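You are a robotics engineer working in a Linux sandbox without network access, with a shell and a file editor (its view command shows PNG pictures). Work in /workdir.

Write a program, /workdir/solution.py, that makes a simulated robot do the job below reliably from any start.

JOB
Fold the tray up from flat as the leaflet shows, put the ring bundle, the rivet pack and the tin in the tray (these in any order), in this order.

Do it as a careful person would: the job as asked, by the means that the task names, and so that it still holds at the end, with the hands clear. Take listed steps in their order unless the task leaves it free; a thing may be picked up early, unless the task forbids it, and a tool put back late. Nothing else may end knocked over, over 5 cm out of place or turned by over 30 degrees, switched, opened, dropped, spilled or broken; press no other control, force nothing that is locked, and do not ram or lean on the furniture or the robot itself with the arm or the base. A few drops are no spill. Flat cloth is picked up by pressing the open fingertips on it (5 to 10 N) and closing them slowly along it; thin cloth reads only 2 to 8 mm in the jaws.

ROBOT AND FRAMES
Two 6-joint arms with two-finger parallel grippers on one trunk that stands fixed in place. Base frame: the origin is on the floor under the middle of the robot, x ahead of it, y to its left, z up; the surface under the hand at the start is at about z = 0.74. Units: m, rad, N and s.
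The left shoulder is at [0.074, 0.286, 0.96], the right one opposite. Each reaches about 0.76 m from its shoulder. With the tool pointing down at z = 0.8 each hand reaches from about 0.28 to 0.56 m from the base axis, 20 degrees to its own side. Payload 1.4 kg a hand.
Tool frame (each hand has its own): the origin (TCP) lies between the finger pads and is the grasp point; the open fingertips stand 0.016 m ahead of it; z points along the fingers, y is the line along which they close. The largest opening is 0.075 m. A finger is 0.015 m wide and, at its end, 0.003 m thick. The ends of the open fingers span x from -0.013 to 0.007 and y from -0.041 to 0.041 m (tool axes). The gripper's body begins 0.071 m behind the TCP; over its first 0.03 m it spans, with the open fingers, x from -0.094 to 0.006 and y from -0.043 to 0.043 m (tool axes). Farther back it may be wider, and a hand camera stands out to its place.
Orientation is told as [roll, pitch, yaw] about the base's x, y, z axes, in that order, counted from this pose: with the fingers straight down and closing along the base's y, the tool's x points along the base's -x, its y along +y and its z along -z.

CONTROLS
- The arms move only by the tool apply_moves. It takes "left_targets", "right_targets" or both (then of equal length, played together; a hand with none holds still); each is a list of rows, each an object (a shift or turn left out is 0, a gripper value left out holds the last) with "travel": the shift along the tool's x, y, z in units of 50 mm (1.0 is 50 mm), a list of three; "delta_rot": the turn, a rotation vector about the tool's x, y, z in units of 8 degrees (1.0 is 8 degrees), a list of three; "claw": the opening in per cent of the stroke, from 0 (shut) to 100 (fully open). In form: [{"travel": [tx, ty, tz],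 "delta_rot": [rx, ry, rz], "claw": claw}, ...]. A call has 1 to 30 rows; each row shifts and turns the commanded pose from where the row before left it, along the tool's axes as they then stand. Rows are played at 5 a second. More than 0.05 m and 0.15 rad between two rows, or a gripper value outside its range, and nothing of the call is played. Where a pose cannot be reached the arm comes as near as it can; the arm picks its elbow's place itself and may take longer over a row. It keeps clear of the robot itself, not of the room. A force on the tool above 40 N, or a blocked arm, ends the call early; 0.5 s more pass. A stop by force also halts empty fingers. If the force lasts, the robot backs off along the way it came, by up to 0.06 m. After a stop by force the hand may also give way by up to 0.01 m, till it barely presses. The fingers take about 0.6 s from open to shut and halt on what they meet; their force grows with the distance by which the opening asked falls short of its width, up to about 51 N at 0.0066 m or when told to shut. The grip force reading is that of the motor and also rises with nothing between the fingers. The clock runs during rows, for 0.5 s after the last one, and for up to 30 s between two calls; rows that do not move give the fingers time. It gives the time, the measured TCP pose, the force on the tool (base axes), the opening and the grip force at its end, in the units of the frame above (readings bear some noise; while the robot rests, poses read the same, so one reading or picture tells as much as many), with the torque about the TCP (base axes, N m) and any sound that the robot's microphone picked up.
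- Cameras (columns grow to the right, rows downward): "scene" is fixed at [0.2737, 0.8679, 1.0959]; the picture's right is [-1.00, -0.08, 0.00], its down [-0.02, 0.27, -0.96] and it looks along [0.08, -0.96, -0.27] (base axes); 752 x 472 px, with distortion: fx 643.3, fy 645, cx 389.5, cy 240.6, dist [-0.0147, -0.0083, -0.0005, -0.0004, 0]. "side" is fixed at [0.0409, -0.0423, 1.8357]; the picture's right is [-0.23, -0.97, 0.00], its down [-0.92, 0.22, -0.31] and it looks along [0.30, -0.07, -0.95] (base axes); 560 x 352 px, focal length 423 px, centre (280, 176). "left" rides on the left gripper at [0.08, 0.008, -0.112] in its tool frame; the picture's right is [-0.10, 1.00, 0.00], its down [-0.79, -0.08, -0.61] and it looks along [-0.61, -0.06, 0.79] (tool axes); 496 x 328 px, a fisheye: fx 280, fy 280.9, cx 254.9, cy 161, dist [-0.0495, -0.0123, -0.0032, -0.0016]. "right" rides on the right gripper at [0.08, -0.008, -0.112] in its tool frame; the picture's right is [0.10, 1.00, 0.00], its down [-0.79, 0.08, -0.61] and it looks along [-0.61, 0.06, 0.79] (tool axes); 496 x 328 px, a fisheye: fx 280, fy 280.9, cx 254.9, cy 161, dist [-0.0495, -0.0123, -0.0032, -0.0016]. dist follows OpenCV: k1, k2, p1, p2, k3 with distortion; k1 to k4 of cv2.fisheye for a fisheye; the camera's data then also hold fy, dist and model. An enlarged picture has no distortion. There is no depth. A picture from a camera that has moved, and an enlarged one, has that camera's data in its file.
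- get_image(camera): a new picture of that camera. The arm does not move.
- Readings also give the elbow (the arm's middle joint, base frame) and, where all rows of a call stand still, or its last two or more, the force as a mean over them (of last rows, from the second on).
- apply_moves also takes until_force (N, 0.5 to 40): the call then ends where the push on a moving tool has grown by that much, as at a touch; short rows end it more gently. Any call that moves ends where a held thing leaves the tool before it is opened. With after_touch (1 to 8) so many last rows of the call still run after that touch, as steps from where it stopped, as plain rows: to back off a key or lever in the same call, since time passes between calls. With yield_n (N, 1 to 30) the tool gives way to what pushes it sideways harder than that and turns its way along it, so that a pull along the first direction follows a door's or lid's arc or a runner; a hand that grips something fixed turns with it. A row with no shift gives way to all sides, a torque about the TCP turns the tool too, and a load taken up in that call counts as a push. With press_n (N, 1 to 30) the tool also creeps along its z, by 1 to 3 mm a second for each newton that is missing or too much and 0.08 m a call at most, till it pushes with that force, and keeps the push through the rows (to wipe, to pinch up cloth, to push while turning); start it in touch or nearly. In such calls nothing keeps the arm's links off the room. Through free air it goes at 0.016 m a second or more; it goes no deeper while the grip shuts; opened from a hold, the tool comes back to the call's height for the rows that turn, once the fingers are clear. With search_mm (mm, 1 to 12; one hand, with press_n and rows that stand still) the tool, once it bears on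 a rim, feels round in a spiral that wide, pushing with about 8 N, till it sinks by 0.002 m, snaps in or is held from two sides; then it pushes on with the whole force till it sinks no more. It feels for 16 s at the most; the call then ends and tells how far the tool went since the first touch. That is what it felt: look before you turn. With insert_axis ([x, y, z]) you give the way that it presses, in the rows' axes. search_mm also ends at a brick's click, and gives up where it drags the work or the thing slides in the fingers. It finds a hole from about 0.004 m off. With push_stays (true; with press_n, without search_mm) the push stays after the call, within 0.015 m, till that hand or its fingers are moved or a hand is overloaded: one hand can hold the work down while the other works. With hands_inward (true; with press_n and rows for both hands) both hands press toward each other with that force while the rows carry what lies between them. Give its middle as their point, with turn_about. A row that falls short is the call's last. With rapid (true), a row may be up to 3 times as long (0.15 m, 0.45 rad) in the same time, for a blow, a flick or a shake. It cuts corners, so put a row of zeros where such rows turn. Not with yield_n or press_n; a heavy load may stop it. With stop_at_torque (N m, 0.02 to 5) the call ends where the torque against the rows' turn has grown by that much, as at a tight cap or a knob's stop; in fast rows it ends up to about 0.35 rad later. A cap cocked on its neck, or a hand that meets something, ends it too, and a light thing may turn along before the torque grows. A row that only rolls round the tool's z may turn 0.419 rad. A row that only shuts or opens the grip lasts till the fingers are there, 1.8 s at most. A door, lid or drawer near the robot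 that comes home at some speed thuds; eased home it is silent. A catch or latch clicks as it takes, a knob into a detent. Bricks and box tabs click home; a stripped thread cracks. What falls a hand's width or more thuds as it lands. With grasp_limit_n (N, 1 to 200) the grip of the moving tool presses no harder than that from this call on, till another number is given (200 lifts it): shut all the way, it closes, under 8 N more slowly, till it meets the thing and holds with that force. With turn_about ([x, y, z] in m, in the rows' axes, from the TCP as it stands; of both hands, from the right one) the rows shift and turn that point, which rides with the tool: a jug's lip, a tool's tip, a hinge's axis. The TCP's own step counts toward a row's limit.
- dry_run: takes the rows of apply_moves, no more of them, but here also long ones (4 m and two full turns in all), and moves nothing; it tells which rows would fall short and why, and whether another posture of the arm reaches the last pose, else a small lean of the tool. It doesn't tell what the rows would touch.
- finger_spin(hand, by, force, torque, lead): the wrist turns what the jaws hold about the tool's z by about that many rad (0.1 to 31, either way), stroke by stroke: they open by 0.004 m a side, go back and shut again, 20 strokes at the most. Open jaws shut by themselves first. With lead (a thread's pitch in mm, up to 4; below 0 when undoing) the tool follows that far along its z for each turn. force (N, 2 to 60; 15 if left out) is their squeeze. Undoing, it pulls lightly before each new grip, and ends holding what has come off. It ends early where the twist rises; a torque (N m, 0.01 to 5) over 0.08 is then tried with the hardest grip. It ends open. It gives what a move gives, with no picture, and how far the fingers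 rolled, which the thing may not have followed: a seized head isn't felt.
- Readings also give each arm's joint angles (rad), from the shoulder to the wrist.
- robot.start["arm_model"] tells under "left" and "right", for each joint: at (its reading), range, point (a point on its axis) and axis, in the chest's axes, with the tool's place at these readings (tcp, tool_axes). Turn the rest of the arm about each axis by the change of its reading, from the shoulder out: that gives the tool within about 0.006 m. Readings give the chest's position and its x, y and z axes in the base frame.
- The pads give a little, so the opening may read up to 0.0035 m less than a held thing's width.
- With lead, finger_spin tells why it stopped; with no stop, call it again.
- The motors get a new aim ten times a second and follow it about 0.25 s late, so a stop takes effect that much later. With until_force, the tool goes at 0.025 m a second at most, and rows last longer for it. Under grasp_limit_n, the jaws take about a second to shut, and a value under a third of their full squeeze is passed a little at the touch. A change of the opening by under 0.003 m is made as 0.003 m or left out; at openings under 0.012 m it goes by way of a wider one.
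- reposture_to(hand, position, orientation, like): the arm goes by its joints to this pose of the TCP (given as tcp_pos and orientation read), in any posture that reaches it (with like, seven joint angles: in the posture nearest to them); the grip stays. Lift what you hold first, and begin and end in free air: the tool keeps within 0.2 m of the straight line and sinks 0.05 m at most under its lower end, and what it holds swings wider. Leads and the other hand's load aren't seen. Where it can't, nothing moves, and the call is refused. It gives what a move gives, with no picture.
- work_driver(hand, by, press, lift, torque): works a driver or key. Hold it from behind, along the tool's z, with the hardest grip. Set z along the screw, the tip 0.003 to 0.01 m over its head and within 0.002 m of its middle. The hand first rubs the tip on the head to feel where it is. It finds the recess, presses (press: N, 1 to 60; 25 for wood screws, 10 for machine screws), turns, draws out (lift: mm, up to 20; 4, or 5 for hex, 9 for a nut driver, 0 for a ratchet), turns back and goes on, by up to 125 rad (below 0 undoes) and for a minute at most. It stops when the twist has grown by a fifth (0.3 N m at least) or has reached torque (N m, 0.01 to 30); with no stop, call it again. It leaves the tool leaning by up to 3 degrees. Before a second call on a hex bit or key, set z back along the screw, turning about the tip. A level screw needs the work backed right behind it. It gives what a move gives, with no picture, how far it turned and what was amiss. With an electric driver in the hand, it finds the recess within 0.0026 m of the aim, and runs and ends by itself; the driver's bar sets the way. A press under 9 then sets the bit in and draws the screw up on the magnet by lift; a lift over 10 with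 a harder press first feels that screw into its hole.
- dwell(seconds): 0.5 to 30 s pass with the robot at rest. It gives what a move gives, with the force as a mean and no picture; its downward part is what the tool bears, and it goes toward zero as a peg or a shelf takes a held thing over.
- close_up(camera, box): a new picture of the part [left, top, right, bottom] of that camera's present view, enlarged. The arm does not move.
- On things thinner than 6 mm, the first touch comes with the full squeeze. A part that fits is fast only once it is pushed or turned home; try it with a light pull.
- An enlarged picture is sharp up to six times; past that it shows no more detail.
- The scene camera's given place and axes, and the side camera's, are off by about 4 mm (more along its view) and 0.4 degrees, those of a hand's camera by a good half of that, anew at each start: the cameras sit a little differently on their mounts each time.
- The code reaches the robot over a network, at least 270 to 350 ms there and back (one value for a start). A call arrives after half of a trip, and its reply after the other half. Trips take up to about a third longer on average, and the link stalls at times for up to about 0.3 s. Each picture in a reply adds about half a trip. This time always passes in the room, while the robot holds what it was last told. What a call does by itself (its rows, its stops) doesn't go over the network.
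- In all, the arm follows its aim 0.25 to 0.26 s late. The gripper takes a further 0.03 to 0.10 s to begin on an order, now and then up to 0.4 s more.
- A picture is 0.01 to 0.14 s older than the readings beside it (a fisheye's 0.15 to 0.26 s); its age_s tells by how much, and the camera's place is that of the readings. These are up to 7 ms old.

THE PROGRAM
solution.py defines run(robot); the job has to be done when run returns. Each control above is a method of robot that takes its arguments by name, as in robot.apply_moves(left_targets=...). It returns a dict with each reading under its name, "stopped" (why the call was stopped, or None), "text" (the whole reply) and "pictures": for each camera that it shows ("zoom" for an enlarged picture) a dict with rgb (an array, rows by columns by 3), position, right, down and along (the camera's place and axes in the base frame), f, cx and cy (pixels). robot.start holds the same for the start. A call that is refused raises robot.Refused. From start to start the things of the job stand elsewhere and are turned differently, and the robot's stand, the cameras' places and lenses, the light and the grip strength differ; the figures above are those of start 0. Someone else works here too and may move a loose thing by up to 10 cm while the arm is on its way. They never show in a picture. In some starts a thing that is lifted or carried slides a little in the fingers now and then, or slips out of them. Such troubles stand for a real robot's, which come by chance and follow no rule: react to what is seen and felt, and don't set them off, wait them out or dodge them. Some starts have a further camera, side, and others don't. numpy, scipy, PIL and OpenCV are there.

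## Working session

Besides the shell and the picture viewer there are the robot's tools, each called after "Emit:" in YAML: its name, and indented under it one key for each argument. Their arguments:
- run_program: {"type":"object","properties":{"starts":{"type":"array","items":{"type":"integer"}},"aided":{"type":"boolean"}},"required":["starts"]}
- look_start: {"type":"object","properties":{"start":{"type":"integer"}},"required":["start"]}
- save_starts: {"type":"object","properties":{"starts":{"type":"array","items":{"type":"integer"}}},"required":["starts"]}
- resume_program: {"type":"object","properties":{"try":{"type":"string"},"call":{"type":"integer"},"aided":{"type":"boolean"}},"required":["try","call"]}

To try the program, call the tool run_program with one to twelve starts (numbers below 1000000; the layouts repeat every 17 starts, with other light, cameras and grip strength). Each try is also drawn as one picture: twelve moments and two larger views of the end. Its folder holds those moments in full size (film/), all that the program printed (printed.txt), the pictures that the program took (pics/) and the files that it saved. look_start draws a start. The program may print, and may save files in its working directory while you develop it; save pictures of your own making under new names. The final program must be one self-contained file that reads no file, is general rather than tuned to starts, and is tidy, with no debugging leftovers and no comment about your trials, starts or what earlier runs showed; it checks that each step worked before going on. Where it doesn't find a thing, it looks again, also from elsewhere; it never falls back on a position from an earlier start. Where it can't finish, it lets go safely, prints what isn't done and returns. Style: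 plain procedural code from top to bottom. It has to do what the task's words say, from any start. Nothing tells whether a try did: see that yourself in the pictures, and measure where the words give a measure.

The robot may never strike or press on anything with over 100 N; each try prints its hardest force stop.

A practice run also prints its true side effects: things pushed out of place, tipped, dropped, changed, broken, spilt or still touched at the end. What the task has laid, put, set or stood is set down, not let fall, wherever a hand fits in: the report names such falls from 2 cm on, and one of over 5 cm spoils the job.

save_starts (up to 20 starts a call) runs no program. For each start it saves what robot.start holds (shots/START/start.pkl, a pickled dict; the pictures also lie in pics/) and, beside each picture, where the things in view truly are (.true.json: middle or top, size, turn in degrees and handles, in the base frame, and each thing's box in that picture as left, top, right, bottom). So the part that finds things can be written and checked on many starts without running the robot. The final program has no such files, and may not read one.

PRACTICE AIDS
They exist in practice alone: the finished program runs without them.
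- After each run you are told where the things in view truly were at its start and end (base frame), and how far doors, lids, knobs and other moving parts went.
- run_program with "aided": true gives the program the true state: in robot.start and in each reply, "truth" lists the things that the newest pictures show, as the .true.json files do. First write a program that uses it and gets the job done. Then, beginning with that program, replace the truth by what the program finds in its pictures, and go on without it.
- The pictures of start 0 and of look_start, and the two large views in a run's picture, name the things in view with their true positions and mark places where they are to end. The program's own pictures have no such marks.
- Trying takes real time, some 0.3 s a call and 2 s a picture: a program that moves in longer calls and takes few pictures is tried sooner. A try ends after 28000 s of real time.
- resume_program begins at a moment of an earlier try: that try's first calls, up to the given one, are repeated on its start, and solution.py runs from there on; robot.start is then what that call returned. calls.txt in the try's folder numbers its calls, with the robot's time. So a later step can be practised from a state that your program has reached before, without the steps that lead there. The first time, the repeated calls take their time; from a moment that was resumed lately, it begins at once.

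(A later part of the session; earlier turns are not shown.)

```bash
cd /workdir; cat src/d_fold.py
```

```text
# ---------------------------------------------------------------- bringing the blank to the folding place

PRESS_POINTS = np.array([(x, y, 0.002) for x in (-0.095, -0.045, 0, 0.045, 0.095) for y in (-0.125, -0.08, 0, 0.08, 0.125)]
                        + [(x, y, 0.002) for x in (-0.04, 0, 0.04) for y in (-0.18, 0.18)])


def at_home(slack=1):
    off = (tray_place() - [S.home, 0, 0]) / slack
    return -0.008 < off[0] < 0.012 and abs(off[1]) < 0.015 and abs(off[2]) < 4


def drag_blank():
    """Press on the blank with both hands and slide it toward the folding place, as far as one hold allows."""
    way = [S.home, 0, 0] - tray_place()
    for share in np.array([1, 0.6, 0.3]) / max(1, abs(way[2]) / 40, np.linalg.norm(way[:2]) / 0.2):
        tracks = np.stack([laid(PRESS_POINTS, *(tray_place() + way * share * t)) - (TABLE + 0.001) * Z
                           for t in np.linspace(0, 1, 9)], 1)
        usable = [{i: axes for axes in (across(hand, 12), downward(0, 15, -8 * SIDE[hand])) for i, track in enumerate(tracks)
                   if all(reaches(hand, tip + up * Z, axes, 0.04) for tip in track[::4] for up in (0, 0.06))} for hand in HANDS]
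        pairs = [(a, b) for a, b in product(*usable) if (tracks[a, :, 1] - tracks[b, :, 1]).min() > 0.18]
        if pairs:
            break
    else:
        raise Snag('the blank is out of reach')
    pair = min(pairs, key=lambda pair: np.linalg.norm(PRESS_POINTS[list(pair), :2].sum(0))
               + abs(np.linalg.norm(PRESS_POINTS[pair[0]] - PRESS_POINTS[pair[1]]) - 0.25))
    track = {hand: tracks[i] for hand, i in zip(HANDS, pair)}
    axes = {hand: choices[i] for hand, choices, i in zip(HANDS, usable, pair)}
    pose = lambda hand, tip, **load: aim(hand, tip, axes[hand], frame=WORLD, **load)

    travel({hand: pose(hand, track[hand][0] + 0.08 * Z) for hand in HANDS}, dict.fromkeys(HANDS, 0))
    move({hand: [pose(hand, track[hand][0] + 0.012 * Z), pose(hand, track[hand][0], press=7)] for hand in HANDS}, step=0.012, still=1)
    slides = {}
    for hand in HANDS:
        touch_off(hand, TIP, 0.004)
        track[hand] = track[hand] + (where(hand, frame=WORLD) - track[hand][0]) * [1, 1, 0]
        steps = np.diff(track[hand], axis=0)
        slides[hand] = [pose(hand, tip, press=7, push=2.2 * step / (np.linalg.norm(step) + 0.0005))
                        for tip, step in zip(track[hand][1:], steps)]
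    move(slides, step=0.012, still=1)
    for _ in range(2):
        short = {hand: (track[hand][-1] - where(hand, frame=WORLD)) * [1, 1, 0] for hand in HANDS}
        if max(map(np.linalg.norm, short.values())) > 0.004:
            move({hand: [(S.command[hand][0] + short[hand], S.command[hand][1])] for hand in HANDS}, step=0.012, still=1)
    stands = {hand: where(hand, frame=WORLD) for hand in HANDS}
    move({hand: [pose(hand, tip, press=7), pose(hand, tip + 0.01 * Z), pose(hand, tip + 0.08 * Z)] for hand, tip in stands.items()})


def bring_blank_home():
    """Slide the blank to where both hands can work on it, square to the robot, and measure it closely there."""
    for _ in range(6):
        calibrate(views_from(WIDE_VIEWS[-1:]))
        if at_home():
            calibrate(views_from(CLOSE_VIEWS, S.home))
            if at_home(1.7):
                return True
        drag_blank()
    return False


# ---------------------------------------------------------------- the long walls

JAW_MIDDLE = TIP + 0.002 * X


def inner_finger(hand, wall, width):
    """The tip of that finger of a hand held across a long wall which is nearer to the tray's middle."""
    return JAW_MIDDLE - wall * SIDE[hand] * (width / 2 + 0.0015) * Y


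def raise_wall(wall):
    """Bend a long wall up past upright.

    One finger presses on the tray's floor while the other bites the wall's edge and is tilted up. A bite on a flat edge
    holds for a few degrees only, so the hands take turns, each getting farther under the wall than the one before.
    """
    first, second = HANDS
    lean = {first: 10, second: 28}
    stance = EDGE + 0.005 - OPEN - 0.0015

    def spot_of(hand, x, z=0.002):
        return np.array([wall * x, SIDE[hand] * 0.082, z])

    def pose(hand, place, tilt=0, width=OPEN, press=0):
        return aim(hand, place, across(hand, lean[hand], wall * tilt), inner_finger(hand, wall, width), press)

    def standing(hand, z):
        return np.r_[where(hand, inner_finger(hand, wall, opening(hand)))[:2], z]

    def set_down(hand, x, press, tilt=0):
        go(hand, [pose(hand, spot_of(hand, x, 0.01), tilt), pose(hand, spot_of(hand, x), tilt),
                  pose(hand, spot_of(hand, x), tilt, press=press)], step=0.012)

    def check_bite(hand):
        if opening(hand) < 0.036:
            raise Snag('the wall has slipped from the fingers')

    def bite(hand):
        go(hand, [], 0, grasp_limit_n=9, still=4)
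        check_bite(hand)

    def tilt_up(hand, tilts, closing):
        place, width = standing(hand, 0.002), opening(hand)
        go(hand, [pose(hand, place, tilt, width - less, 19) for tilt, less in zip(tilts, closing)])
        check_bite(hand)

    def release(hand, tilt, x):
        go(hand, [pose(hand, standing(hand, 0.004), tilt), pose(hand, spot_of(hand, x, 0.008))], OPEN, step=0.02)

    recentre()
    angle = S.tray['wall', wall]
    travel({hand: pose(hand, spot_of(hand, stance, 0.085) + SIDE[hand] * 0.06 * Y, -2) for hand in HANDS}, dict.fromkeys(HANDS, OPEN))
    move({hand: [pose(hand, spot_of(hand, stance, 0.014), -2)] for hand in HANDS}, step=0.015, still=1)
    if angle < 18:
        middle = spot_of(first, stance + 0.039, 0.001)
        go(first, [aim(first, middle, across(first, lean[first], -2 * wall), JAW_MIDDLE),
                   pose(first, middle - wall * 0.018 * X, -2, 0.033, 18)], step=0.008, still=1)
        bite(first)
        set_down(second, stance, 20, -1)
        touch_off(second, inner_finger(second, wall, OPEN), 0.002)
        tilt_up(first, (0, 2.5), (0, 0))
        bite(second)
        release(first, 2.5, stance)
        tilt_up(second, (3, 6, 9, 12), (0, 0, 0.002, 0.003))
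    if angle < 42:
        set_down(first, stance, 19)
        touch_off(first, inner_finger(first, wall, OPEN), 0.002)
        bite(first)
        release(second, 12 if angle < 18 else 0, stance + 0.008)
        tilt_up(first, (5, 10, 15, 20, 25), (0.001, 0.003, 0.005, 0.007, 0.009))
    set_down(second, stance + 0.008, 10)
    go(second, [pose(second, spot_of(second, stance + 0.008), 0, 0.036, 10)], 0.036, grasp_limit_n=25, step=0.01, still=1)
    go(first, [pose(first, standing(first, 0.004), 25 if angle < 42 else 0), pose(first, spot_of(first, stance - 0.005, 0.085)),
               pose(first, spot_of(first, 0, 0.13) + SIDE[first] * 0.11 * Y)], OPEN)

    foot = spot_of(second, CREASE - 0.004)
    go(second, [pose(second, foot, 0, 0.006, 6)], 0.006, step=0.01, still=2)
    go(second, [pose(second, foot, tilt, 0.006, 6) for tilt in (12, 24, 36)], step=0.015, still=2)
    go(second, [pose(second, foot, tilt, 0.006, 6) for tilt in (24, 12, 0)], step=0.02)
    go(second, [pose(second, foot + [-wall * 0.003, 0, 0.008], 0, 0.04)], 0.04, still=1)
    go(second, [pose(second, foot + 0.085 * Z, 0, 0.04)])
    park()
    look(snap(), {('wall', wall): 62})
    return S.tray['wall', wall] > 48


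def set_wall(wall, least, seconds):
    """Crease a raised wall well over and keep it there a while, so that it stays nearly upright by itself."""
    hand = 'right'
    floor = np.array([wall * (CREASE - 0.044), SIDE[hand] * 0.02, 0.002])

    def pose(tilt, width, press=15, push=0, up=0):
        return aim(hand, floor + up * Z, across(hand, 15, wall * tilt), inner_finger(hand, wall, width), press, -wall * push * X)

    recentre()
    travel({hand: pose(0, OPEN, 0, up=0.085)}, {hand: OPEN})
    go(hand, [pose(0, OPEN, 0, up=0.01), pose(0, OPEN, 0), pose(0, OPEN)], step=0.015, grasp_limit_n=200)
    go(hand, [pose(0, width, push=min(i, 2)) for i, width in enumerate(np.linspace(0.07, 0.045, 6))], (OPEN, 0.045), still=1)
    go(hand, [pose(tilt, 0.045, push=2) for tilt in (10, 20, 30)])
    go(hand, [pose(30, width, push=2) for width in (0.04, 0.035, 0.03, 0.026)], (0.045, 0.026), still=2)
    go(hand, [pose(tilt, 0.026, 19, 2) for tilt in (22, 14)], step=0.015)
    note(S.robot.dwell(seconds=seconds))
    go(hand, [pose(22, 0.029), pose(30, 0.032)] + [pose(30 - 30 * k, 0.032 + 0.043 * k, 12) for k in np.linspace(0.125, 1, 8)],
       (0.03, OPEN))
    go(hand, [pose(0, OPEN, 0), pose(0, OPEN, 0, up=0.085)], step=0.02)
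    park([hand])
    look(snap(), {('wall', wall): 82})
    return S.tray['wall', wall] > least


# ---------------------------------------------------------------- holding the tray by a long wall

def held(pitch=0, tilt=-4, press=0, up=0):
    """The holder's command: the wall upright but for a tilt, and the tray pitched up about the holder's end."""
    hand, wall = S.holding
    axis, tipping = SIDE[hand] * END * Y, turn(X, -SIDE[hand] * pitch)
    grip = np.array([wall * (CREASE + 0.001), SIDE[hand] * 0.07, 0.008])
    return aim(hand, axis + tipping @ (grip - axis) + up * Z, tipping @ across(hand, 15, wall * tilt), JAW_MIDDLE, press,
               frame=S.hold_frame)


def let_go():
    if S.holding:
        hand = S.holding[0]
        go(hand, [held()], 0.05, still=1)
        go(hand, [held(up=0.08)])
        S.holding = None
        return hand
    return None


def hold(hand, wall):
    """Pinch a long wall near one end, slide the tray to the folding place if it is off, and look with the other hand."""
    if S.holding == (hand, wall):
        return
    if let_go() == OTHER[hand]:
        park([OTHER[hand]])
    S.holding, S.hold_frame = (hand, wall), tray_frame()
    travel({hand: held(up=0.08)}, {hand: 0.055 if S.tray['wall', wall] > 73 else OPEN})
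    go(hand, [held(up=0.012), held()], step=0.015, still=1)
    go(hand, [], 0, grasp_limit_n=200, still=2)
    if not at_home():
        S.tray.update(x=S.home, y=0, yaw=0)
        S.hold_frame = tray_frame()
        go(hand, [held()], step=0.006, still=1)
    go(hand, [held(press=4)], still=1)
    look(snap([OTHER[hand]]), {('wall', wall): 86})
    if S.tray['wall', wall] < 72:
        raise Snag('the wall is not in the jaws')


def recentre():
    """Bring the tray back to the folding place if it has wandered far."""
    if at_home(2.5):
        return
    wall = max((NEAR, FAR), key=lambda wall: S.tray['wall', wall])
    if S.tray['wall', wall] < 48:
        bring_blank_home()
    else:
        rest = S.tray['wall', wall]
        hold('right', wall)
        park([let_go()])
        look(snap(), {('wall', wall): rest})


# ---------------------------------------------------------------- the ears and the ends

def turn_ear(end, wall, farthest):
    """Sweep an ear inward with the shut fingers; it springs back about half the way."""
    key = ('ear', wall, end)

    def pose(angle, z=0.024):
        sin, cos = np.sin(np.radians(angle)), np.cos(np.radians(angle))
        return aim(end, [wall * (CREASE + 0.002 - 0.044 * sin), SIDE[end] * (EAR_HINGE + 0.044 * cos), z], across(end, 32))

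    hold(OTHER[end], wall)
    start = np.clip(S.tray[key] - 35, -35, 30)
    travel({end: pose(start, 0.09)}, {end: 0})
    go(end, [pose(start)], step=0.02)
    go(end, [pose(angle) for angle in np.linspace(start, farthest, 1 + int((farthest - start) / 12))], step=0.012, still=2)
    go(end, [pose(angle) for angle in np.linspace(farthest, 60, 1 + int((farthest - 60) / 20))] + [pose(55, 0.09)], step=0.02)
    park([end])
    look(snap([end]), {key: 0.54 * farthest})
    return S.tray[key] > 0.35 * farthest


def under_flap(end, y, z, push=0, lean=45, width=0):
    """Command for the hand at an end, leaning outward, with its outer fingertip at y from the middle and z."""
    return aim(end, [0, SIDE[end] * y, z], along(end, lean), JAW_MIDDLE + SIDE[end] * width / 2 * Y, push=-SIDE[end] * push * Y)


def crease_top(end):
    """Crease an end flap at the top of its wall, while the half-turned near ear keeps the outer wall down."""
    holder = OTHER[end]
    hold(holder, NEAR)
    travel({end: under_flap(end, 0.24, 0.09)}, {end: 0})
    move({holder: [held(6, -3)], end: [under_flap(end, 0.235, 0.04)]}, step=0.015)
    go(end, [under_flap(end, 0.235, 0.012), under_flap(end, 0.19, 0.008)], step=0.02)
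    move({holder: [held(0, -3, 6)], end: [under_flap(end, 0.175, 0.025)]}, step=0.01)
    go(end, [under_flap(end, 0.15, 0.04), under_flap(end, 0.125, 0.04), under_flap(end, 0.108, 0.036)], step=0.012, still=1)
    go(end, [under_flap(end, 0.16, 0.05), under_flap(end, 0.21, 0.05), under_flap(end, 0.21, 0.1)], step=0.02)
    park([end])
    look(snap([end]), {('top', end): 64, ('outer', end): 3})
    return S.tray['top', end] > 35


def lift_end(end):
    """Get under an end's outer wall and bend it up against the ears."""
    holder = OTHER[end]
    travel({end: under_flap(end, 0.21, 0.09)}, {end: 0})
    move({holder: [held(5, 0)], end: [under_flap(end, 0.2, 0.012)]})
    go(end, [under_flap(end, 0.138, 0.008)], step=0.02)
    go(holder, [held(0, 0, 10)], step=0.01)
    go(end, [under_flap(end, *point) for point in ((0.135, 0.022, 1), (0.125, 0.03, 2), (0.112, 0.034, 2.5), (0.103, 0.036, 2.5))],
       step=0.008, still=1)
    go(end, [under_flap(end, 0.19, 0.028)], step=0.02)


def roll_end(end):
    """Stand an end wall up, roll its inner wall over the ears and pinch it till both its tabs have clicked home."""
    holder = OTHER[end]
    hold(holder, NEAR)
    before = where(holder)
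    if S.tray['outer', end] < 25:
        lift_end(end)
    else:
        go(holder, [held(0, 0, 10)], step=0.01)
        travel({end: under_flap(end, 0.2, 0.09, 0, 55, 0.045)}, {end: 0.045})
    S.tray['y'] += where(holder)[1] - before[1]

    clicks, width = S.clicks, 0.045
    go(end, [under_flap(end, 0.19, 0.025, 0, 55, width)], width, still=2, grasp_limit_n=200)
    go(end, [under_flap(end, y, z, push, 55, width) for y, z, push in ((0.14, 0.025, 1), (0.12, 0.03, 1.5), (0.102, 0.035, 2.5))],
       step=0.012, still=1)
    for z, lean, narrower in ((0.035, 30, 0.042), (0.035, 5, 0.04), (0.022, 0, 0.031), (0.012, 0, 0.022)):
        go(end, [under_flap(end, 0.102, z, 1.5, lean, narrower)], (width, narrower), step=0.005, still=1)
        width = narrower
    # The tabs sink into their slots only once the fingers' friction lets the inner wall slide down.
    for ease in (0.0015, 0.0025, 0.001, 0.0035):
        go(end, [under_flap(end, 0.102, 0.01, 1.5, 0)], 0, step=0.005, still=2)
        go(end, [], opening(end) + ease, still=5)
        if S.clicks >= clicks + 2:
            break
    go(end, [under_flap(end, 0.102, 0.012, 0, 0, 0.005)], 0.04, still=3)
    go(end, [under_flap(end, 0.102, 0.09, 0, 0, 0.005)])
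    park([end])
    latched = S.clicks >= clicks + 2
    look(snap([end]), {(panel, end): 90 if latched else 60 for panel in END_PANELS})
    return latched


# ---------------------------------------------------------------- the job

def persist(what, step, *arguments, tries=3):
    """Do a step till it reports success, drawing the hands back and looking again after a snag."""
    snagged = False
    for _ in range(tries):
        try:
            if snagged:
                back_off()
                if S.folding:
                    park()
                    look(snap(), {key: S.tray[key] for key in FLAT if key[0] != 'inner'})
            snagged = False
            if step(*arguments):
                return
        except (Snag, S.robot.Refused) as snag:
            print(f'Trouble as I {what}: {snag}')
            snagged = True
    raise Snag(f'could not {what}')


def fold_tray():
    S.folding = True
    for wall in (NEAR, FAR):
        persist('raise a long wall', raise_wall, wall, tries=6)
    persist('set the near wall upright', set_wall, NEAR, 68, 3)
    persist('set the far wall upright', set_wall, FAR, 79, 30, tries=4)
    for end in ('right', 'left'):
        persist('turn an ear in', turn_ear, end, FAR, 165)
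        persist('turn an ear in', turn_ear, end, NEAR, 115)
    for end in HANDS:
        persist('crease an end flap', crease_top, end)
        persist('turn an ear in', turn_ear, end, NEAR, 165)
        persist('roll an end wall in', roll_end, end)
    park([let_go()])
    S.folding = False


def run(robot):
    S.__dict__.update(robot=robot, reply=robot.start, chest=np.array(robot.start['chest position']), clicks=0, adrift=set(),
                      arm={hand: np.zeros(len(ARM_SPREAD)) for hand in HANDS}, tip_rise=dict.fromkeys(HANDS, 0.0),
                      casts={hand: [] for hand in HANDS}, rounds=[], tray={**FLAT, 'x': 0, 'y': 0, 'yaw': 0},
                      holding=None, folding=False)
    S.command = {hand: reading(hand) for hand in HANDS}
    left_to_do = ['fold the tray'] + [f'put the {name} in the tray' for name in SHAPES]
    try:
        persist('find the blank', survey)
        for name in SHAPES:
            persist(f'set the {name} aside', clear_away, name, tries=5)
        persist('bring the blank to the folding place', bring_blank_home)
        fold_tray()
        left_to_do.pop(0)
        for name in SHAPES:
            persist(left_to_do[0], put_in, name, tries=6)
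            left_to_do.pop(0)
    except (Snag, robot.Refused) as snag:
        print(f'Stopped: {snag}. Not done: {"; ".join(left_to_do)}.')
    try:
        back_off()
        stand_aside()
    except (Snag, robot.Refused) as snag:
        print(f'The hands could not be drawn right back: {snag}')
    if not left_to_do:
        print('The tray is folded and the three things are in it.')
```

```bash
cd /workdir; cat devtail.py; cat devcfg.py; cat sub.py; cat replay.py; ls runs | tail -30; ls runs/055_start4 | head -30
```

```text
# ================================================================ DEV TAIL
import inspect, os, pickle, time, traceback
DEV = dict(stop_after=None, clock=1100, tries=None, resume=None)
exec(open('/workdir/devcfg.py').read())
_LOG = open('log.txt', 'a', buffering=1)
_N = [0]
class Enough(BaseException): pass
def log(*a): _LOG.write(' '.join(str(x) for x in a) + '\n')
def _f(v, k=1, d=0): return ' '.join('%.*f' % (d, x * k) for x in v)
def _truth(): return {t['name']: t for t in S.reply.get('truth') or []}
def _tplace():
    t = _truth().get('tray')
    return None if not t else np.array([t['centre'][0], t['centre'][1], t['yaw'] % 180 - 90])
def _tangles():
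    T, out = _truth(), {}
    if 'tray' not in T: return out
    p = _tplace()
    for n, t in T.items():
        if 'now' not in t: continue
        loc = (np.array(t['pivot'])[:2] - p[:2]) @ turn(Z, p[2])[:2, :2]
        wall, end = (FAR if loc[0] > 0 else NEAR), ('left' if loc[1] > 0 else 'right')
        if 'ear' in n: out['ear', wall, end] = t['now']
        elif 'outer' in n: out['outer', end] = t['now']
        elif 'top' in n: out['top', end] = t['now']
        elif 'inner' in n: out['inner', end] = t['now']
        else: out['wall', wall] = t['now']
    return out
def _kn(k): return k[0][0].upper() + ''.join({NEAR: 'n', FAR: 'f', 'left': 'L', 'right': 'R'}[x] for x in k[1:])
def _ang(d): return ' '.join('%s=%.0f' % (_kn(k), d[k]) for k in FLAT if k in d and abs(d[k]) > 2)
def _tag():
    st = [f for f in inspect.stack(0) if not f.function.startswith(('_', '<')) and f.function not in ('play', 'move', 'go', 'travel', 'settle', 'set_down', 'bite', 'tilt_up', 'release', 'note', 'snap', 'look')]
    return '%s:%d' % (st[0].function, st[0].lineno)
def _pl(p): return '-' if p is None else '%.0f %.0f %.1f' % (p[0] * 1000, p[1] * 1000, p[2])
_note = note
def note(reply):
    _N[0] += 1
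    return _note(reply)
_play = play
def play(paths, jaws, **options):
    before = S.clicks
    res = _play(paths, jaws, **options)
    r = S.reply
    fr = None if S.folding else WORLD
    log('%4.0f #%d %-16s' % (r['clock'], _N[0], _tag()),
        ' | '.join('%s[%s] F[%s] w%.0f e%.0f' % (h[0], _f(where(h, frame=fr), 1000), _f(r[h + '_force']), opening(h) * 1000,
                                               1000 * np.linalg.norm(reading(h)[0] - S.command[h][0])) for h in paths),
        _ang(_tangles()), '@' + _pl(_tplace()), ('HEARD ' + str(r.get('heard'))) if 'heard:' in r['text'] else '', ('STOP ' + (r['stopped'] or ' '.join(l for l in r['text'].split('\n') if 'out of reach' in l))[:200]) if res[1] else '')
    if r['clock'] > DEV['clock']: raise Enough
    return res
_read_view = read_view
def read_view(hand, picture):
    v = _read_view(hand, picture)
    v.raw = dict(hand=hand, picture={k: x for k, x in picture.items()}, reply={k: x for k, x in S.reply.items() if k not in ('pictures', 'text', 'arm_model')},
                 arm={h: a.copy() for h, a in S.arm.items()}, tip_rise=dict(S.tip_rise), casts={h: list(c[:-1] if h == hand else c) for h, c in S.casts.items()}, n=_N[0])
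    v.raw['picture']['rgb'] = cv2.imencode('.png', picture['rgb'])[1]
    return v
def _dump(kind, views, **kw):
    with open('views.pkl', 'ab') as f: pickle.dump(dict(kind=kind, views=[v.raw for v in views], tray=dict(S.tray), n=_N[0], tplace=_tplace(), tangles=_tangles(), truth=_truth(), **kw), f)
_calibrate = calibrate
def calibrate(views):
    _dump('cal', views); t = time.process_time()
    try: _calibrate(views)
    finally: log('  CAL', len(views), _pl(tray_place()), 'true', _pl(_tplace()), *['%s[%s]' % (h[0], _f(np.degrees(S.arm[h][:11]), 1, 1)) for h in HANDS], 'cpu %.1f' % (time.process_time() - t))
_fit_tray = fit_tray
def fit_tray(*a):
    res = _fit_tray(*a); _Q.append(res[1]); return res
_Q = []
_look = look
def look(views, moved=None):
    _dump('look', views, moved=moved); del _Q[:]
    try: _look(views, moved)
    finally: log('  LOOK', _tag(), 'q', _f(_Q, 1, 2), _pl(tray_place()), _ang(S.tray), ' TRUE', _pl(_tplace()), _ang(_tangles()))
_spot = spot
def spot(name, views):
    _dump('spot', views, name=name)
    s = _spot(name, views); t = _truth().get(name)
    log('  SPOT', name, len(views), '-' if not s else '%s m%.2f %s' % (_pl(s.place * [1, 1, 0] + [0, 0, s.place[2] % 180]), s.merit, '' if s.shape == SHAPES[name][0] else 'LYING'),
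        'true', '-' if not t else '%s tilt %s' % (_pl([*t['centre'][:2], t['yaw'] % 180]), t['tilt']))
    return s
_persist = persist
def persist(what, step, *arguments, tries=3):
    def _step(*a):
        log('== %s %s  clock %.0f call %d' % (step.__name__, a, S.reply['clock'], _N[0]))
        with open('state_%03d.pkl' % _N[0], 'wb') as f:
            pickle.dump({k: (v if k != 'things' else v) for k, v in S.__dict__.items() if k not in ('robot', 'reply', 'rounds')}, f)
        try: ok = step(*a)
        except (Snag, S.robot.Refused) as e:
            log('!! SNAG', step.__name__, str(e)[:200]); raise
        if not ok: log('!! NOT YET', step.__name__)
        return ok
    _persist(what, _step, *arguments, tries=min(tries, DEV['tries'] or 99))
    if DEV['stop_after'] == (step.__name__,) + arguments: raise Enough
_run = run
def run(robot):
    t = time.time()
    try: (DEV['resume'] or _run)(robot)
    except Enough: log('ENOUGH')
    except Exception: log('CRASH', traceback.format_exc()); print('CRASH')
    log('END clock %.0f real %.0f cpu %.0f home %.3f' % (S.reply['clock'], time.time() - t, time.process_time(), S.__dict__.get('home', 0)))
DEV.update(clock=1000, tries=4)
def sub(path, old, new):
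    s=open(path).read(); assert s.count(old)==1,(path,old[:60],s.count(old)); open(path,'w').write(s.replace(old,new))
def span(path,a,b):
    s=open(path).read(); i=s.index(a); return s[i:s.index(b,i)]
A,B,C,D=['src/%s.py'%n for n in('a_motion','b_vision','c_things','d_fold')]
exec(open('main.py').read())
import pickle,glob,sys,time
np.set_printoptions(precision=3,suppress=True,linewidth=200); S.chest=np.array([0,0,.96])
def records(d):
    with open(d+'/views.pkl','rb') as f:
        while True:
            try: yield pickle.load(f)
            except EOFError: return
def rgb(raw): return cv2.imdecode(raw['picture']['rgb'],-1)
def views_of(rec):
    out=[]
    for raw in rec['views']:
        S.reply=raw['reply']; S.arm={h:a.copy() for h,a in raw['arm'].items()}; S.tip_rise=dict(raw['tip_rise']); S.casts={h:list(c) for h,c in raw['casts'].items()}
        out.append(read_view(raw['hand'],{**raw['picture'],'rgb':rgb(raw)}))
    S.tray=dict(rec['tray']); return out
049_start0
050_start0
051_start0
052_start0
053_start0
053_start1
053_start10
053_start12
053_start13
053_start14
053_start15
053_start16
053_start4
053_start6
053_start8
053_start9
054_start0
054_start3
055_start0
055_start11
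055_start12
055_start13
055_start15
055_start2
055_start3
055_start4
055_start5
055_start7
055_start8
055_start9
calls.txt
film
film.png
log.txt
pics
printed.txt
solution.py
state_000.pkl
state_015.pkl
state_025.pkl
state_035.pkl
state_044.pkl
state_083.pkl
state_108.pkl
state_135.pkl
state_147.pkl
state_159.pkl
state_170.pkl
state_183.pkl
state_197.pkl
state_210.pkl
state_218.pkl
state_224.pkl
state_242.pkl
state_258.pkl
state_264.pkl
state_285.pkl
state_297.pkl
state_309.pkl
state_316.pkl
```

```bash
cd /workdir; for k in 0 2 3 4 5 7 8 9 11 12 13 15; do echo "--- $k"; grep -E '!!|STOP|END' runs/055_start$k/log.txt | cut -c1-220; done
```

```text
--- 0
 204 #96 raise_wall:1124  r[70 -75 8] F[2 0 1] w5 e0 Wn=61 Wf=84 @383 3 1.0  STOP stopped in row 4 (right hand): the held thing left the tool; the commanded pose is now the measured one
 205 #97 raise_wall:1124  r[69 -76 7] F[1 0 0] w5 e0 Wn=61 Wf=84 @382 3 1.0  STOP stopped in row 1 (right hand): the held thing left the tool; the commanded pose is now the measured one
END clock 682 real 2714 cpu 20 home 0.385
--- 2
END clock 699 real 2822 cpu 23 home 0.385
--- 3
 173 #83 raise_wall:1125  r[-66 -77 9] F[-0 0 -0] w6 e0 Wn=84 @401 -4 -6.0  STOP stopped in row 1 (right hand): the held thing left the tool; the commanded pose is now the measured one
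END clock 734 real 2911 cpu 24 home 0.385
--- 4
 199 #101 raise_wall:1125  r[-63 -78 10] F[-0 -0 1] w5 e0 Wn=88 @402 -1 1.0  STOP stopped in row 1 (right hand): the held thing left the tool; the commanded pose is now the measured one
 265 #127 raise_wall:1125  r[63 -75 12] F[-0 -1 -0] w6 e0 Wn=61 Wf=118 @398 -3 2.0  STOP stopped in row 10 (right hand): the held thing left the tool; the commanded pose is now the measured one
 706 #314 shift:867        r[399 -195 67] F[4 1 0] w16 e0 Wn=90 Wf=89 EnL=90 EnR=90 EfR=90 OL=90 TL=88 IL=91 OR=90 TR=89 IR=90 @401 -4 2.0  STOP stopped in row 13 (right hand): the held thing left the tool; the commanded
!! SNAG put_in stopped in row 13 (right hand): the held thing left the tool; the commanded pose is now the measured one
END clock 742 real 2813 cpu 26 home 0.385
--- 5
 139 #71 raise_wall:1124  r[-65 -79 7] F[1 -0 1] w6 e0 Wn=82 @379 1 -2.0  STOP stopped in row 5 (right hand): the held thing left the tool; the commanded pose is now the measured one
 140 #72 raise_wall:1124  r[-65 -79 6] F[-0 1 0] w6 e0 Wn=82 @380 1 -2.0  STOP stopped in row 1 (right hand): the held thing left the tool; the commanded pose is now the measured one
END clock 668 real 2689 cpu 23 home 0.381
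--- 7
!! SNAG survey the blank is not seen clearly
!! SNAG clear_away the tin is not in the jaws
END clock 764 real 2977 cpu 28 home 0.385
--- 8
 172 #83 raise_wall:1125  r[-66 -78 10] F[1 0 0] w6 e0 Wn=83 @430 -6 -1.0  STOP stopped in row 1 (right hand): the held thing left the tool; the commanded pose is now the measured one
!! NOT YET roll_end
END clock 774 real 3105 cpu 24 home 0.416
--- 9
 231 #106 raise_wall:1125  r[68 -77 10] F[0 1 -0] w6 e0 Wn=62 Wf=84 @392 14 2.0  STOP stopped in row 1 (right hand): the held thing left the tool; the commanded pose is now the measured one
END clock 721 real 2815 cpu 23 home 0.385
--- 11
 161 #81 raise_wall:1124  r[-65 -75 9] F[1 -0 0] w6 e0 Wn=82 @394 -7 -1.0  STOP stopped in row 5 (right hand): the held thing left the tool; the commanded pose is now the measured one
 230 #108 raise_wall:1126  r[70 -80 10] F[0 -0 0] w6 e0 Wn=61 Wf=105 @396 -7 1.0  STOP stopped in row 3 (right hand): the held thing left the tool; the commanded pose is now the measured one
!! NOT YET roll_end
END clock 741 real 2917 cpu 22 home 0.385
--- 12
 273 #126 raise_wall:1125  r[71 -78 9] F[0 -1 0] w5 e0 Wn=61 Wf=94 @398 3 0.0  STOP stopped in row 2 (right hand): the held thing left the tool; the commanded pose is now the measured one
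END clock 756 real 2874 cpu 25 home 0.385
--- 13
 230 #106 raise_wall:1125  r[72 -77 7] F[1 0 -0] w6 e0 Wn=61 Wf=86 @387 -3 -1.0  STOP stopped in row 1 (right hand): the held thing left the tool; the commanded pose is now the measured one
END clock 726 real 2859 cpu 23 home 0.396
--- 15
 275 #133 raise_wall:1125  r[68 -77 9] F[1 0 0] w6 e0 Wn=61 Wf=85 @384 0 3.0  STOP stopped in row 1 (right hand): the held thing left the tool; the commanded pose is now the measured one
END clock 766 real 2977 cpu 28 home 0.385
```

View /workdir/runs/055_start4/film.png

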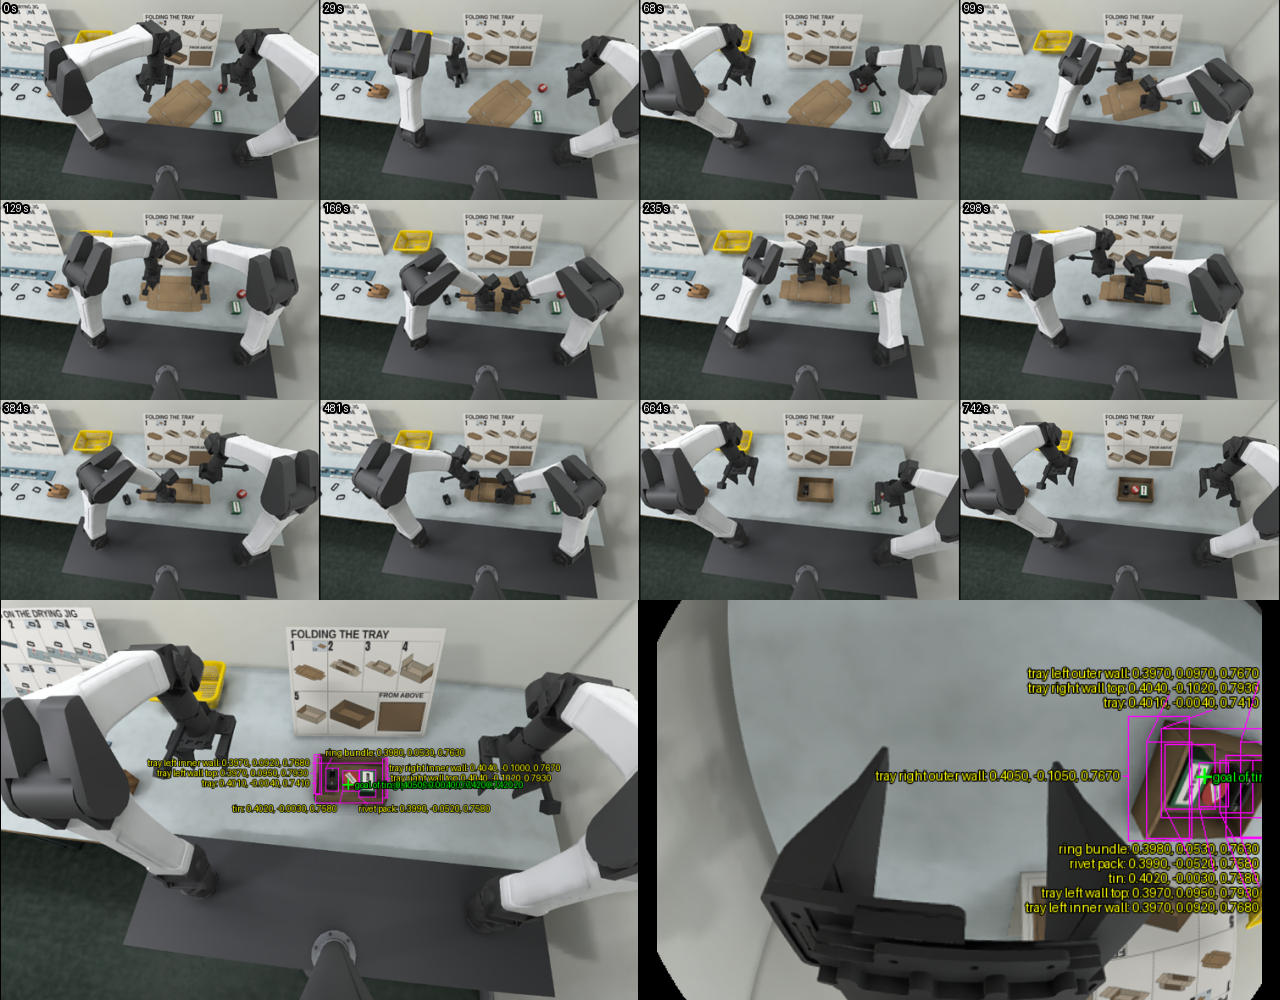

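```bash
cd /workdir; awk '/== put_in \(.tin/{f=1} f' runs/055_start4/log.txt | sed 's/Wn=[0-9].*IR=[0-9]*//' | cut -c1-200; cat runs/055_start4/printed.txt
```

```text
== put_in ('tin',)  clock 689 call 309
 694 #310 go_over:826      r[396 -396 87] F[2 -1 -0] w75 e1  @401 -4 2.0  
  SPOT tin 1 412 -388 19.7 m0.83  true 418 -392 131.0 tilt 0
 698 #312 shift:862        r[412 -389 12] F[-1 -1 2] w75 e2 EnL=90 EnR=90 EfL=90 EfR=90 OL=90 TL=88 IL=91 OR=90 TR=89 IR=90 @401 -4 2.0  
 702 #313 shift:863        r[412 -388 11] F[1 -2 0] w48 e1 EnL=90 EnR=90 EfL=90 EfR=90 OL=90 TL=88 IL=91 OR=90 TR=89 IR=90 @401 -4 2.0  
 706 #314 shift:867        r[399 -195 67] F[4 1 0] w16 e0  @401 -4 2.0  STOP stopped in row 13 (right hand): the held thing left the tool; the commanded pose is now the measured one
!! SNAG put_in stopped in row 13 (right hand): the held thing left the tool; the commanded pose is now the measured one
 708 #315 back_off:300     r[399 -196 66] F[0 -0 -0] w46 e1  @401 -4 2.0  
 710 #316 back_off:303     r[393 -201 102] F[0 0 -1] w46 e5  @401 -4 2.0  
== put_in ('tin',)  clock 710 call 316
  SPOT tin 2 390 -270 6.4 m0.76  true 403 -268 160.0 tilt 0
 713 #319 go_over:826      r[377 -276 86] F[-1 0 -1] w75 e2  @401 -4 2.0  
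 714 #320 go_over:826      r[379 -277 88] F[1 1 -0] w75 e1  @401 -4 2.0  
  SPOT tin 1 397 -266 99.9 m0.82  true 403 -268 160.0 tilt 0
 719 #322 shift:862        r[400 -268 13] F[0 -0 1] w75 e5  @401 -4 2.0  
 722 #323 shift:863        r[398 -268 12] F[0 -0 -1] w48 e3  @401 -4 2.0  
 727 #324 shift:867        r[387 4 84] F[-2 -2 -0] w48 e1  @401 -4 2.0  
  LOOK follow_tray:892 q 1.00 388 -1 2.3 
 730 #326 shift:874        r[390 3 14] F[-1 -0 3] w48 e4  @401 -4 2.0  
 731 #327 shift:884        r[390 4 14] F[-1 1 1] w59 e4  @401 -4 2.0  
 733 #328 shift:885        r[388 3 86] F[1 0 -2] w59 e4  @401 -4 2.0  
 735 #329 check_tray:966   r[389 -33 130] F[0 1 -0] w75 e2  @401 -4 2.0  
  LOOK check_tray:968 q 1.00 390 -3 2.1 
  SPOT ring bundle 1 387 50 3.2 m0.67  true 398 53 3.0 tilt 0
  SPOT rivet pack 1 388 -53 3.3 m0.95  true 399 -52 3.0 tilt 0
  SPOT tin 1 392 -1 172.3 m0.84  true 402 -3 42.0 tilt 0
 742 #331 stand_aside:288  l[300 331 181] F[0 0 1] w75 e2 | r[301 -331 177] F[1 -1 0] w75 e3 EnL=90 EnR=90 EfL=90 EfR=90 OL=90 TL=88 IL=91 OR=90 TR=89 IR=90 @401 -4 2.0  
END clock 742 real 2813 cpu 26 home 0.385
Trouble as I put the tin in the tray: stopped in row 13 (right hand): the held thing left the tool; the commanded pose is now the measured one
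The tray is folded and the three things are in it.
```

```bash
cd /workdir; awk '/== bring_blank/{exit} 1' runs/055_start7/log.txt | cut -c1-230
```

```text
== survey ()  clock 0 call 0
   2 #1 views_from:729   l[272 130 210] F[0 0 -1] w0 e2 | r[269 -130 210] F[1 0 0] w0 e1  @434 55 -24.0  
   7 #6 views_from:729   l[278 328 209] F[6 -1 1] w0 e3 | r[280 -331 209] F[2 -1 0] w0 e1  @434 55 -24.0  
  11 #11 views_from:729   l[389 271 191] F[1 2 -0] w75 e2 | r[389 -270 192] F[-1 -1 -1] w75 e2  @434 55 -24.0  
  17 #16 views_from:729   l[371 262 169] F[1 -0 -0] w75 e2 | r[371 -260 170] F[2 -0 -0] w75 e1  @434 55 -24.0  
  22 #21 views_from:729   l[331 120 179] F[0 1 -0] w0 e2 | r[331 -121 180] F[6 1 1] w0 e1  @434 55 -24.0  
  CAL 10 0 0 0.0 true 434 55 -24.0 l[0.0 0.0 0.0 0.0 0.0 0.0 0.0 0.0 0.0 0.0 0.0] r[0.0 0.0 0.0 0.0 0.0 0.0 0.0 0.0 0.0 0.0 0.0] cpu 4.1
!! SNAG survey the blank is not seen clearly
== survey ()  clock 22 call 25
  31 #26 views_from:729   l[271 129 211] F[1 -0 -0] w0 e2 | r[271 -129 209] F[1 1 1] w0 e2  @434 55 -24.0  
  36 #31 views_from:729   l[277 328 211] F[-1 -0 -1] w0 e4 | r[278 -330 209] F[-2 1 -1] w0 e2  @434 55 -24.0  
  40 #36 views_from:729   l[387 271 192] F[-2 0 -0] w75 e4 | r[389 -270 189] F[-2 -0 -1] w74 e1  @434 55 -24.0  
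  46 #41 views_from:729   l[370 261 170] F[5 -0 -0] w75 e1 | r[369 -259 169] F[1 1 -0] w74 e1  @434 55 -24.0  
  51 #46 views_from:729   l[330 122 181] F[-1 1 0] w0 e2 | r[330 -120 180] F[-1 -2 -1] w0 e0  @434 55 -24.0  
  CAL 10 422 59 -22.9 true 434 55 -24.0 l[-1.3 -2.9 2.8 1.6 -0.3 1.1 1.1 0.1 -0.4 -1.1 0.5] r[0.5 -0.6 -0.9 3.2 0.2 0.2 0.9 -0.1 0.0 -1.1 0.4] cpu 1.3
  SPOT ring bundle 10 271 313 93.7 m0.57  true 291 310 84.0 tilt 0
  SPOT rivet pack 10 542 -194 36.6 m0.63  true 551 -197 37.0 tilt 0
  SPOT tin 10 332 -242 176.6 m0.78  true 341 -244 126.0 tilt 0
== clear_away ('ring bundle',)  clock 51 call 50
== clear_away ('rivet pack',)  clock 51 call 50
  59 #51 stand_aside:288  l[300 328 181] F[-0 -1 1] w0 e2  @434 55 -24.0  
  62 #52 go_over:826      r[529 -201 89] F[3 1 0] w75 e3  @434 55 -24.0  
  SPOT rivet pack 1 543 -194 37.3 m0.91  true 551 -197 37.0 tilt 0
  65 #54 shift:862        r[542 -194 10] F[-4 -1 0] w75 e1  @434 55 -24.0  
  69 #55 shift:863        r[542 -193 7] F[0 0 0] w44 e4  @434 55 -24.0  
  73 #56 shift:867        r[517 -357 18] F[2 -0 -2] w44 e9  @434 55 -24.0  
  74 #57 shift:874        r[520 -358 10] F[0 1 0] w44 e2  @434 55 -24.0  
  76 #58 shift:884        r[519 -358 9] F[1 0 -0] w55 e3  @434 55 -24.0  
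  78 #59 shift:885        r[518 -358 85] F[-4 0 -1] w55 e6  @434 55 -24.0  
  SPOT rivet pack 1 521 -358 37.0 m0.94  true 529 -360 37.0 tilt 0
== clear_away ('tin',)  clock 78 call 60
  82 #61 go_over:826      r[320 -249 86] F[2 -0 0] w75 e2  @434 55 -24.0  
  SPOT tin 1 338 -237 30.0 m0.83  true 341 -244 126.0 tilt 0
  85 #63 shift:862        r[339 -236 11] F[0 -0 0] w75 e1  @434 55 -24.0  
  91 #64 shift:863        r[337 -236 10] F[0 0 0] w1 e2  @434 55 -24.0  
!! SNAG clear_away the tin is not in the jaws
  93 #65 back_off:300     r[337 -236 10] F[-0 -1 -0] w31 e0  @434 55 -24.0  
  96 #66 back_off:303     r[325 -242 107] F[-1 0 -2] w31 e1  @434 55 -24.0  
== clear_away ('tin',)  clock 96 call 66
  SPOT tin 2 310 -322 116.4 m0.87  true 316 -324 126.0 tilt 0
```

```bash
cd /workdir; for k in 8 11; do echo "--- $k"; grep -n '== roll_end\|NOT YET' runs/055_start$k/log.txt; done; grep -B22 -A26 'NOT YET roll_end' runs/055_start8/log.txt | cut -c1-250
```

```text
--- 8
197:== roll_end ('left',)  clock 473 call 207
222:!! NOT YET roll_end
223:== roll_end ('left',)  clock 528 call 231
267:== roll_end ('right',)  clock 623 call 272
--- 11
196:== roll_end ('left',)  clock 450 call 205
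221:!! NOT YET roll_end
222:== roll_end ('left',)  clock 507 call 229
262:== roll_end ('right',)  clock 594 call 266
 482 #210 lift_end:1259    l[-0 142 5] F[3 0 -1] w0 e5 Wn=89 EnL=90 EnR=65 EfL=92 EfR=90 TL=69 IL=3 OR=4 @426 -9 -2.0  
 484 #211 lift_end:1260    r[-68 -69 12] F[-1 -2 10] w1 e31 Wn=92 EnL=90 EnR=65 EfL=92 EfR=90 OL=15 TL=69 IL=3 @426 -9 -2.0  
 487 #212 lift_end:1261    l[1 104 32] F[2 2 -1] w0 e12 Wn=89 EnL=90 EnR=65 EfL=92 EfR=90 OL=84 TL=69 IL=3 @426 -10 -3.0  
 489 #213 lift_end:1263    l[1 191 29] F[0 0 0] w0 e2 Wn=89 EnL=90 EnR=65 EfL=92 EfR=90 OL=40 TL=69 IL=3 @426 -10 -3.0  
 491 #214 roll_end:1279    l[2 178 44] F[-1 -1 1] w45 e1 Wn=89 EnL=90 EnR=65 EfL=92 EfR=90 OL=40 TL=69 IL=3 @426 -10 -3.0  
 494 #215 roll_end:1280    l[-0 88 51] F[2 2 -2] w46 e9 Wn=89 Wf=86 EnL=90 EnR=65 EfL=92 EfR=90 OL=89 TL=71 IL=3 @426 -10 -3.0  
 498 #216 roll_end:1283    l[-0 82 44] F[-1 1 -0] w42 e7 Wn=89 Wf=86 EnL=90 EnR=65 EfL=92 EfR=90 OL=90 TL=92 IL=4 @426 -10 -3.0  
 502 #217 roll_end:1283    l[1 80 39] F[-4 3 1] w40 e7 Wn=89 Wf=86 EnL=90 EnR=65 EfL=91 EfR=90 OL=90 TL=104 IL=11 @426 -10 -3.0  
 504 #218 roll_end:1283    l[2 84 32] F[0 2 4] w30 e11 Wn=89 Wf=86 EnL=90 EnR=65 EfL=90 EfR=90 OL=90 TL=105 IL=30 @426 -10 -3.0  
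 506 #219 roll_end:1283    l[2 89 23] F[-1 1 4] w21 e11 Wn=89 Wf=86 EnL=90 EnR=65 EfL=90 EfR=90 OL=90 TL=104 IL=51 @426 -10 -3.0  
 508 #220 roll_end:1287    l[3 96 23] F[-0 2 3] w6 e12 Wn=89 Wf=86 EnL=90 EnR=65 EfL=90 EfR=90 OL=90 TL=75 IL=105 @427 -11 -3.0  
 510 #221 roll_end:1288    l[5 96 19] F[-2 1 3] w8 e8 Wn=89 Wf=86 EnL=90 EnR=65 EfL=90 EfR=90 OL=90 TL=74 IL=104 @427 -11 -3.0  
 512 #222 roll_end:1287    l[4 96 18] F[-1 0 3] w6 e8 Wn=89 Wf=86 EnL=90 EnR=65 EfL=90 EfR=90 OL=90 TL=75 IL=105 @427 -11 -3.0  
 514 #223 roll_end:1288    l[3 96 13] F[0 0 0] w9 e3 Wn=89 Wf=86 EnL=90 EnR=65 EfL=90 EfR=90 OL=90 TL=74 IL=105 @427 -11 -3.0  
 515 #224 roll_end:1287    l[3 96 12] F[1 0 2] w5 e3 Wn=89 Wf=86 EnL=90 EnR=65 EfL=90 EfR=90 OL=90 TL=75 IL=105 @427 -11 -3.0  
 517 #225 roll_end:1288    l[3 96 12] F[-1 1 2] w6 e3 Wn=89 Wf=86 EnL=90 EnR=65 EfL=90 EfR=90 OL=90 TL=75 IL=105 @427 -11 -3.0  
 519 #226 roll_end:1287    l[3 96 12] F[-1 0 2] w6 e3 Wn=89 Wf=86 EnL=90 EnR=65 EfL=90 EfR=90 OL=90 TL=75 IL=105 @427 -11 -3.0  
 521 #227 roll_end:1288    l[3 96 12] F[-0 -1 1] w9 e3 Wn=89 Wf=86 EnL=90 EnR=65 EfL=90 EfR=90 OL=90 TL=74 IL=105 @427 -11 -3.0  
 522 #228 roll_end:1291    l[2 101 11] F[-2 1 0] w40 e1 Wn=89 Wf=86 EnL=90 EnR=65 EfL=90 EfR=90 OL=90 TL=74 IL=105 @427 -11 -3.0  
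 524 #229 roll_end:1292    l[1 100 87] F[-1 1 -3] w40 e4 Wn=89 EnL=90 EnR=65 EfL=90 EfR=90 OL=90 TL=74 IL=105 @427 -11 -3.0  
 528 #230 park:281         l[-6 196 136] F[-4 -0 -1] w0 e4 Wn=89 Wf=86 EnL=90 EnR=65 EfR=90 OL=90 TL=74 IL=105 @427 -11 -3.0  
  LOOK roll_end:1295 q 1.00 415 -6 -1.6 Wn=87 Wf=86 EnL=89 EnR=62 EfL=89 EfR=89 OL=84 TL=60 IL=60  TRUE 427 -11 -3.0 Wn=89 Wf=86 EnL=90 EnR=65 EfR=90 OL=90 TL=74 IL=105
!! NOT YET roll_end
== roll_end ('left',)  clock 528 call 231
 530 #232 roll_end:1274    r[-68 -69 11] F[-0 -1 10] w1 e30 Wn=89 Wf=86 EnL=90 EnR=65 EfR=90 OL=90 TL=74 IL=105 @427 -11 -3.0  
 536 #233 roll_end:1275    l[-0 187 106] F[-0 1 1] w45 e3 Wn=89 EnL=90 EnR=65 EfL=90 EfR=90 OL=90 TL=74 IL=104 @427 -11 -3.0  
 538 #234 roll_end:1279    l[2 179 43] F[-1 1 1] w45 e2 Wn=89 EnL=90 EnR=65 EfL=90 EfR=90 OL=90 TL=74 IL=104 @427 -11 -3.0  
 541 #235 roll_end:1280    l[-1 87 52] F[2 2 -2] w45 e8 Wn=89 Wf=86 EnL=90 EnR=65 EfL=90 EfR=90 OL=90 TL=74 IL=104 @427 -11 -3.0  
 545 #236 roll_end:1283    l[-0 82 44] F[-4 2 -0] w42 e7 Wn=89 Wf=86 EnL=90 EnR=65 EfL=90 EfR=90 OL=90 TL=74 IL=104 @427 -11 -3.0  
 549 #237 roll_end:1283    l[1 79 36] F[-2 2 1] w42 e6 Wn=89 Wf=86 EnL=90 EnR=65 EfL=90 EfR=90 OL=90 TL=74 IL=104 @427 -11 -3.0  
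 551 #238 roll_end:1283    l[2 84 25] F[-2 2 1] w31 e6 Wn=89 Wf=86 EnL=90 EnR=65 EfL=90 EfR=90 OL=90 TL=74 IL=104 @427 -11 -3.0  
 553 #239 roll_end:1283    l[3 88 15] F[-0 0 1] w22 e6 Wn=89 Wf=86 EnL=90 EnR=65 EfL=90 EfR=90 OL=90 TL=74 IL=104 @427 -11 -3.0  
 555 #240 roll_end:1287    l[4 97 15] F[4 -2 3] w5 e5 Wn=89 Wf=86 EnL=90 EnR=65 EfL=90 EfR=90 OL=90 TL=72 IL=108 @427 -11 -3.0  
 556 #241 roll_end:1288    l[3 96 12] F[1 0 0] w8 e3 Wn=89 Wf=86 EnL=90 EnR=65 EfL=90 EfR=90 OL=90 TL=74 IL=104 @427 -11 -3.0  
 558 #242 roll_end:1287    l[4 97 12] F[-1 1 1] w5 e3 Wn=89 Wf=86 EnL=90 EnR=65 EfL=90 EfR=90 OL=90 TL=76 IL=105 @428 -11 -3.0  
 560 #243 roll_end:1288    l[4 96 10] F[1 -1 -0] w8 e3 Wn=89 Wf=86 EnL=90 EnR=65 EfL=90 EfR=90 OL=90 TL=74 IL=105 @428 -11 -3.0  
 562 #244 roll_end:1287    l[3 97 10] F[-2 2 1] w5 e4 Wn=89 Wf=86 EnL=90 EnR=65 EfL=90 EfR=90 OL=90 TL=76 IL=105 @428 -10 -3.0  
 564 #245 roll_end:1288    l[4 97 10] F[-1 1 0] w6 e4 Wn=89 Wf=86 EnL=90 EnR=65 EfL=90 EfR=90 OL=90 TL=89 IL=92 @428 -10 -3.0 HEARD click, click 
 565 #246 roll_end:1291    l[0 100 11] F[-2 1 0] w40 e2 Wn=89 Wf=87 EnL=90 EnR=65 EfL=90 EfR=90 OL=90 TL=89 IL=92 @428 -10 -3.0  
 567 #247 roll_end:1292    l[-0 100 86] F[7 -5 -1] w40 e4 Wn=89 EnL=90 EnR=65 EfL=90 EfR=90 OL=90 TL=89 IL=92 @428 -10 -3.0  
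 571 #248 park:281         l[-7 195 137] F[1 -2 1] w0 e3 Wn=89 Wf=87 EnL=90 EnR=65 EfR=90 OL=90 TL=89 IL=92 @428 -10 -3.0  
  LOOK roll_end:1295 q 1.00 416 -5 -1.7 Wn=88 Wf=86 EnL=89 EnR=62 EfL=89 EfR=89 OL=90 TL=90 IL=90  TRUE 428 -10 -3.0 Wn=89 Wf=87 EnL=90 EnR=65 EfR=90 OL=90 TL=89 IL=92
== crease_top ('right',)  clock 571 call 249
 573 #250 let_go:1172      r[-71 -69 9] F[-0 -0 -0] w50 e5 Wn=89 Wf=87 EnL=90 EnR=65 EfR=90 OL=90 TL=89 IL=92 @429 -10 -3.0  
 575 #251 let_go:1173      r[-72 -68 89] F[2 4 -3] w50 e4 Wn=89 EnL=90 EnR=65 EfL=90 EfR=90 OL=90 TL=89 IL=92 @429 -10 -3.0  
 577 #252 park:281         r[4 -185 145] F[-2 -1 0] w0 e6 Wn=89 EnL=90 EnR=65 EfL=90 EfR=90 OL=90 TL=89 IL=92 @429 -10 -3.0  
 579 #253 park:281         r[5 -186 139] F[-2 0 -1] w0 e2 Wf=87 EnL=90 EnR=65 EfL=90 EfR=90 OL=90 TL=89 IL=92 @429 -10 -3.0  
 581 #254 hold:1186        l[-68 68 88] F[1 -1 1] w55 e1 Wn=89 EnL=90 EnR=65 EfL=90 EfR=90 OL=90 TL=89 IL=92 @429 -10 -3.0  
 584 #255 hold:1187        l[-68 68 9] F[-0 -1 1] w55 e1 Wn=89 Wf=87 EnL=90 EnR=65 EfL=90 EfR=90 OL=90 TL=89 IL=92 @429 -10 -3.0  
```

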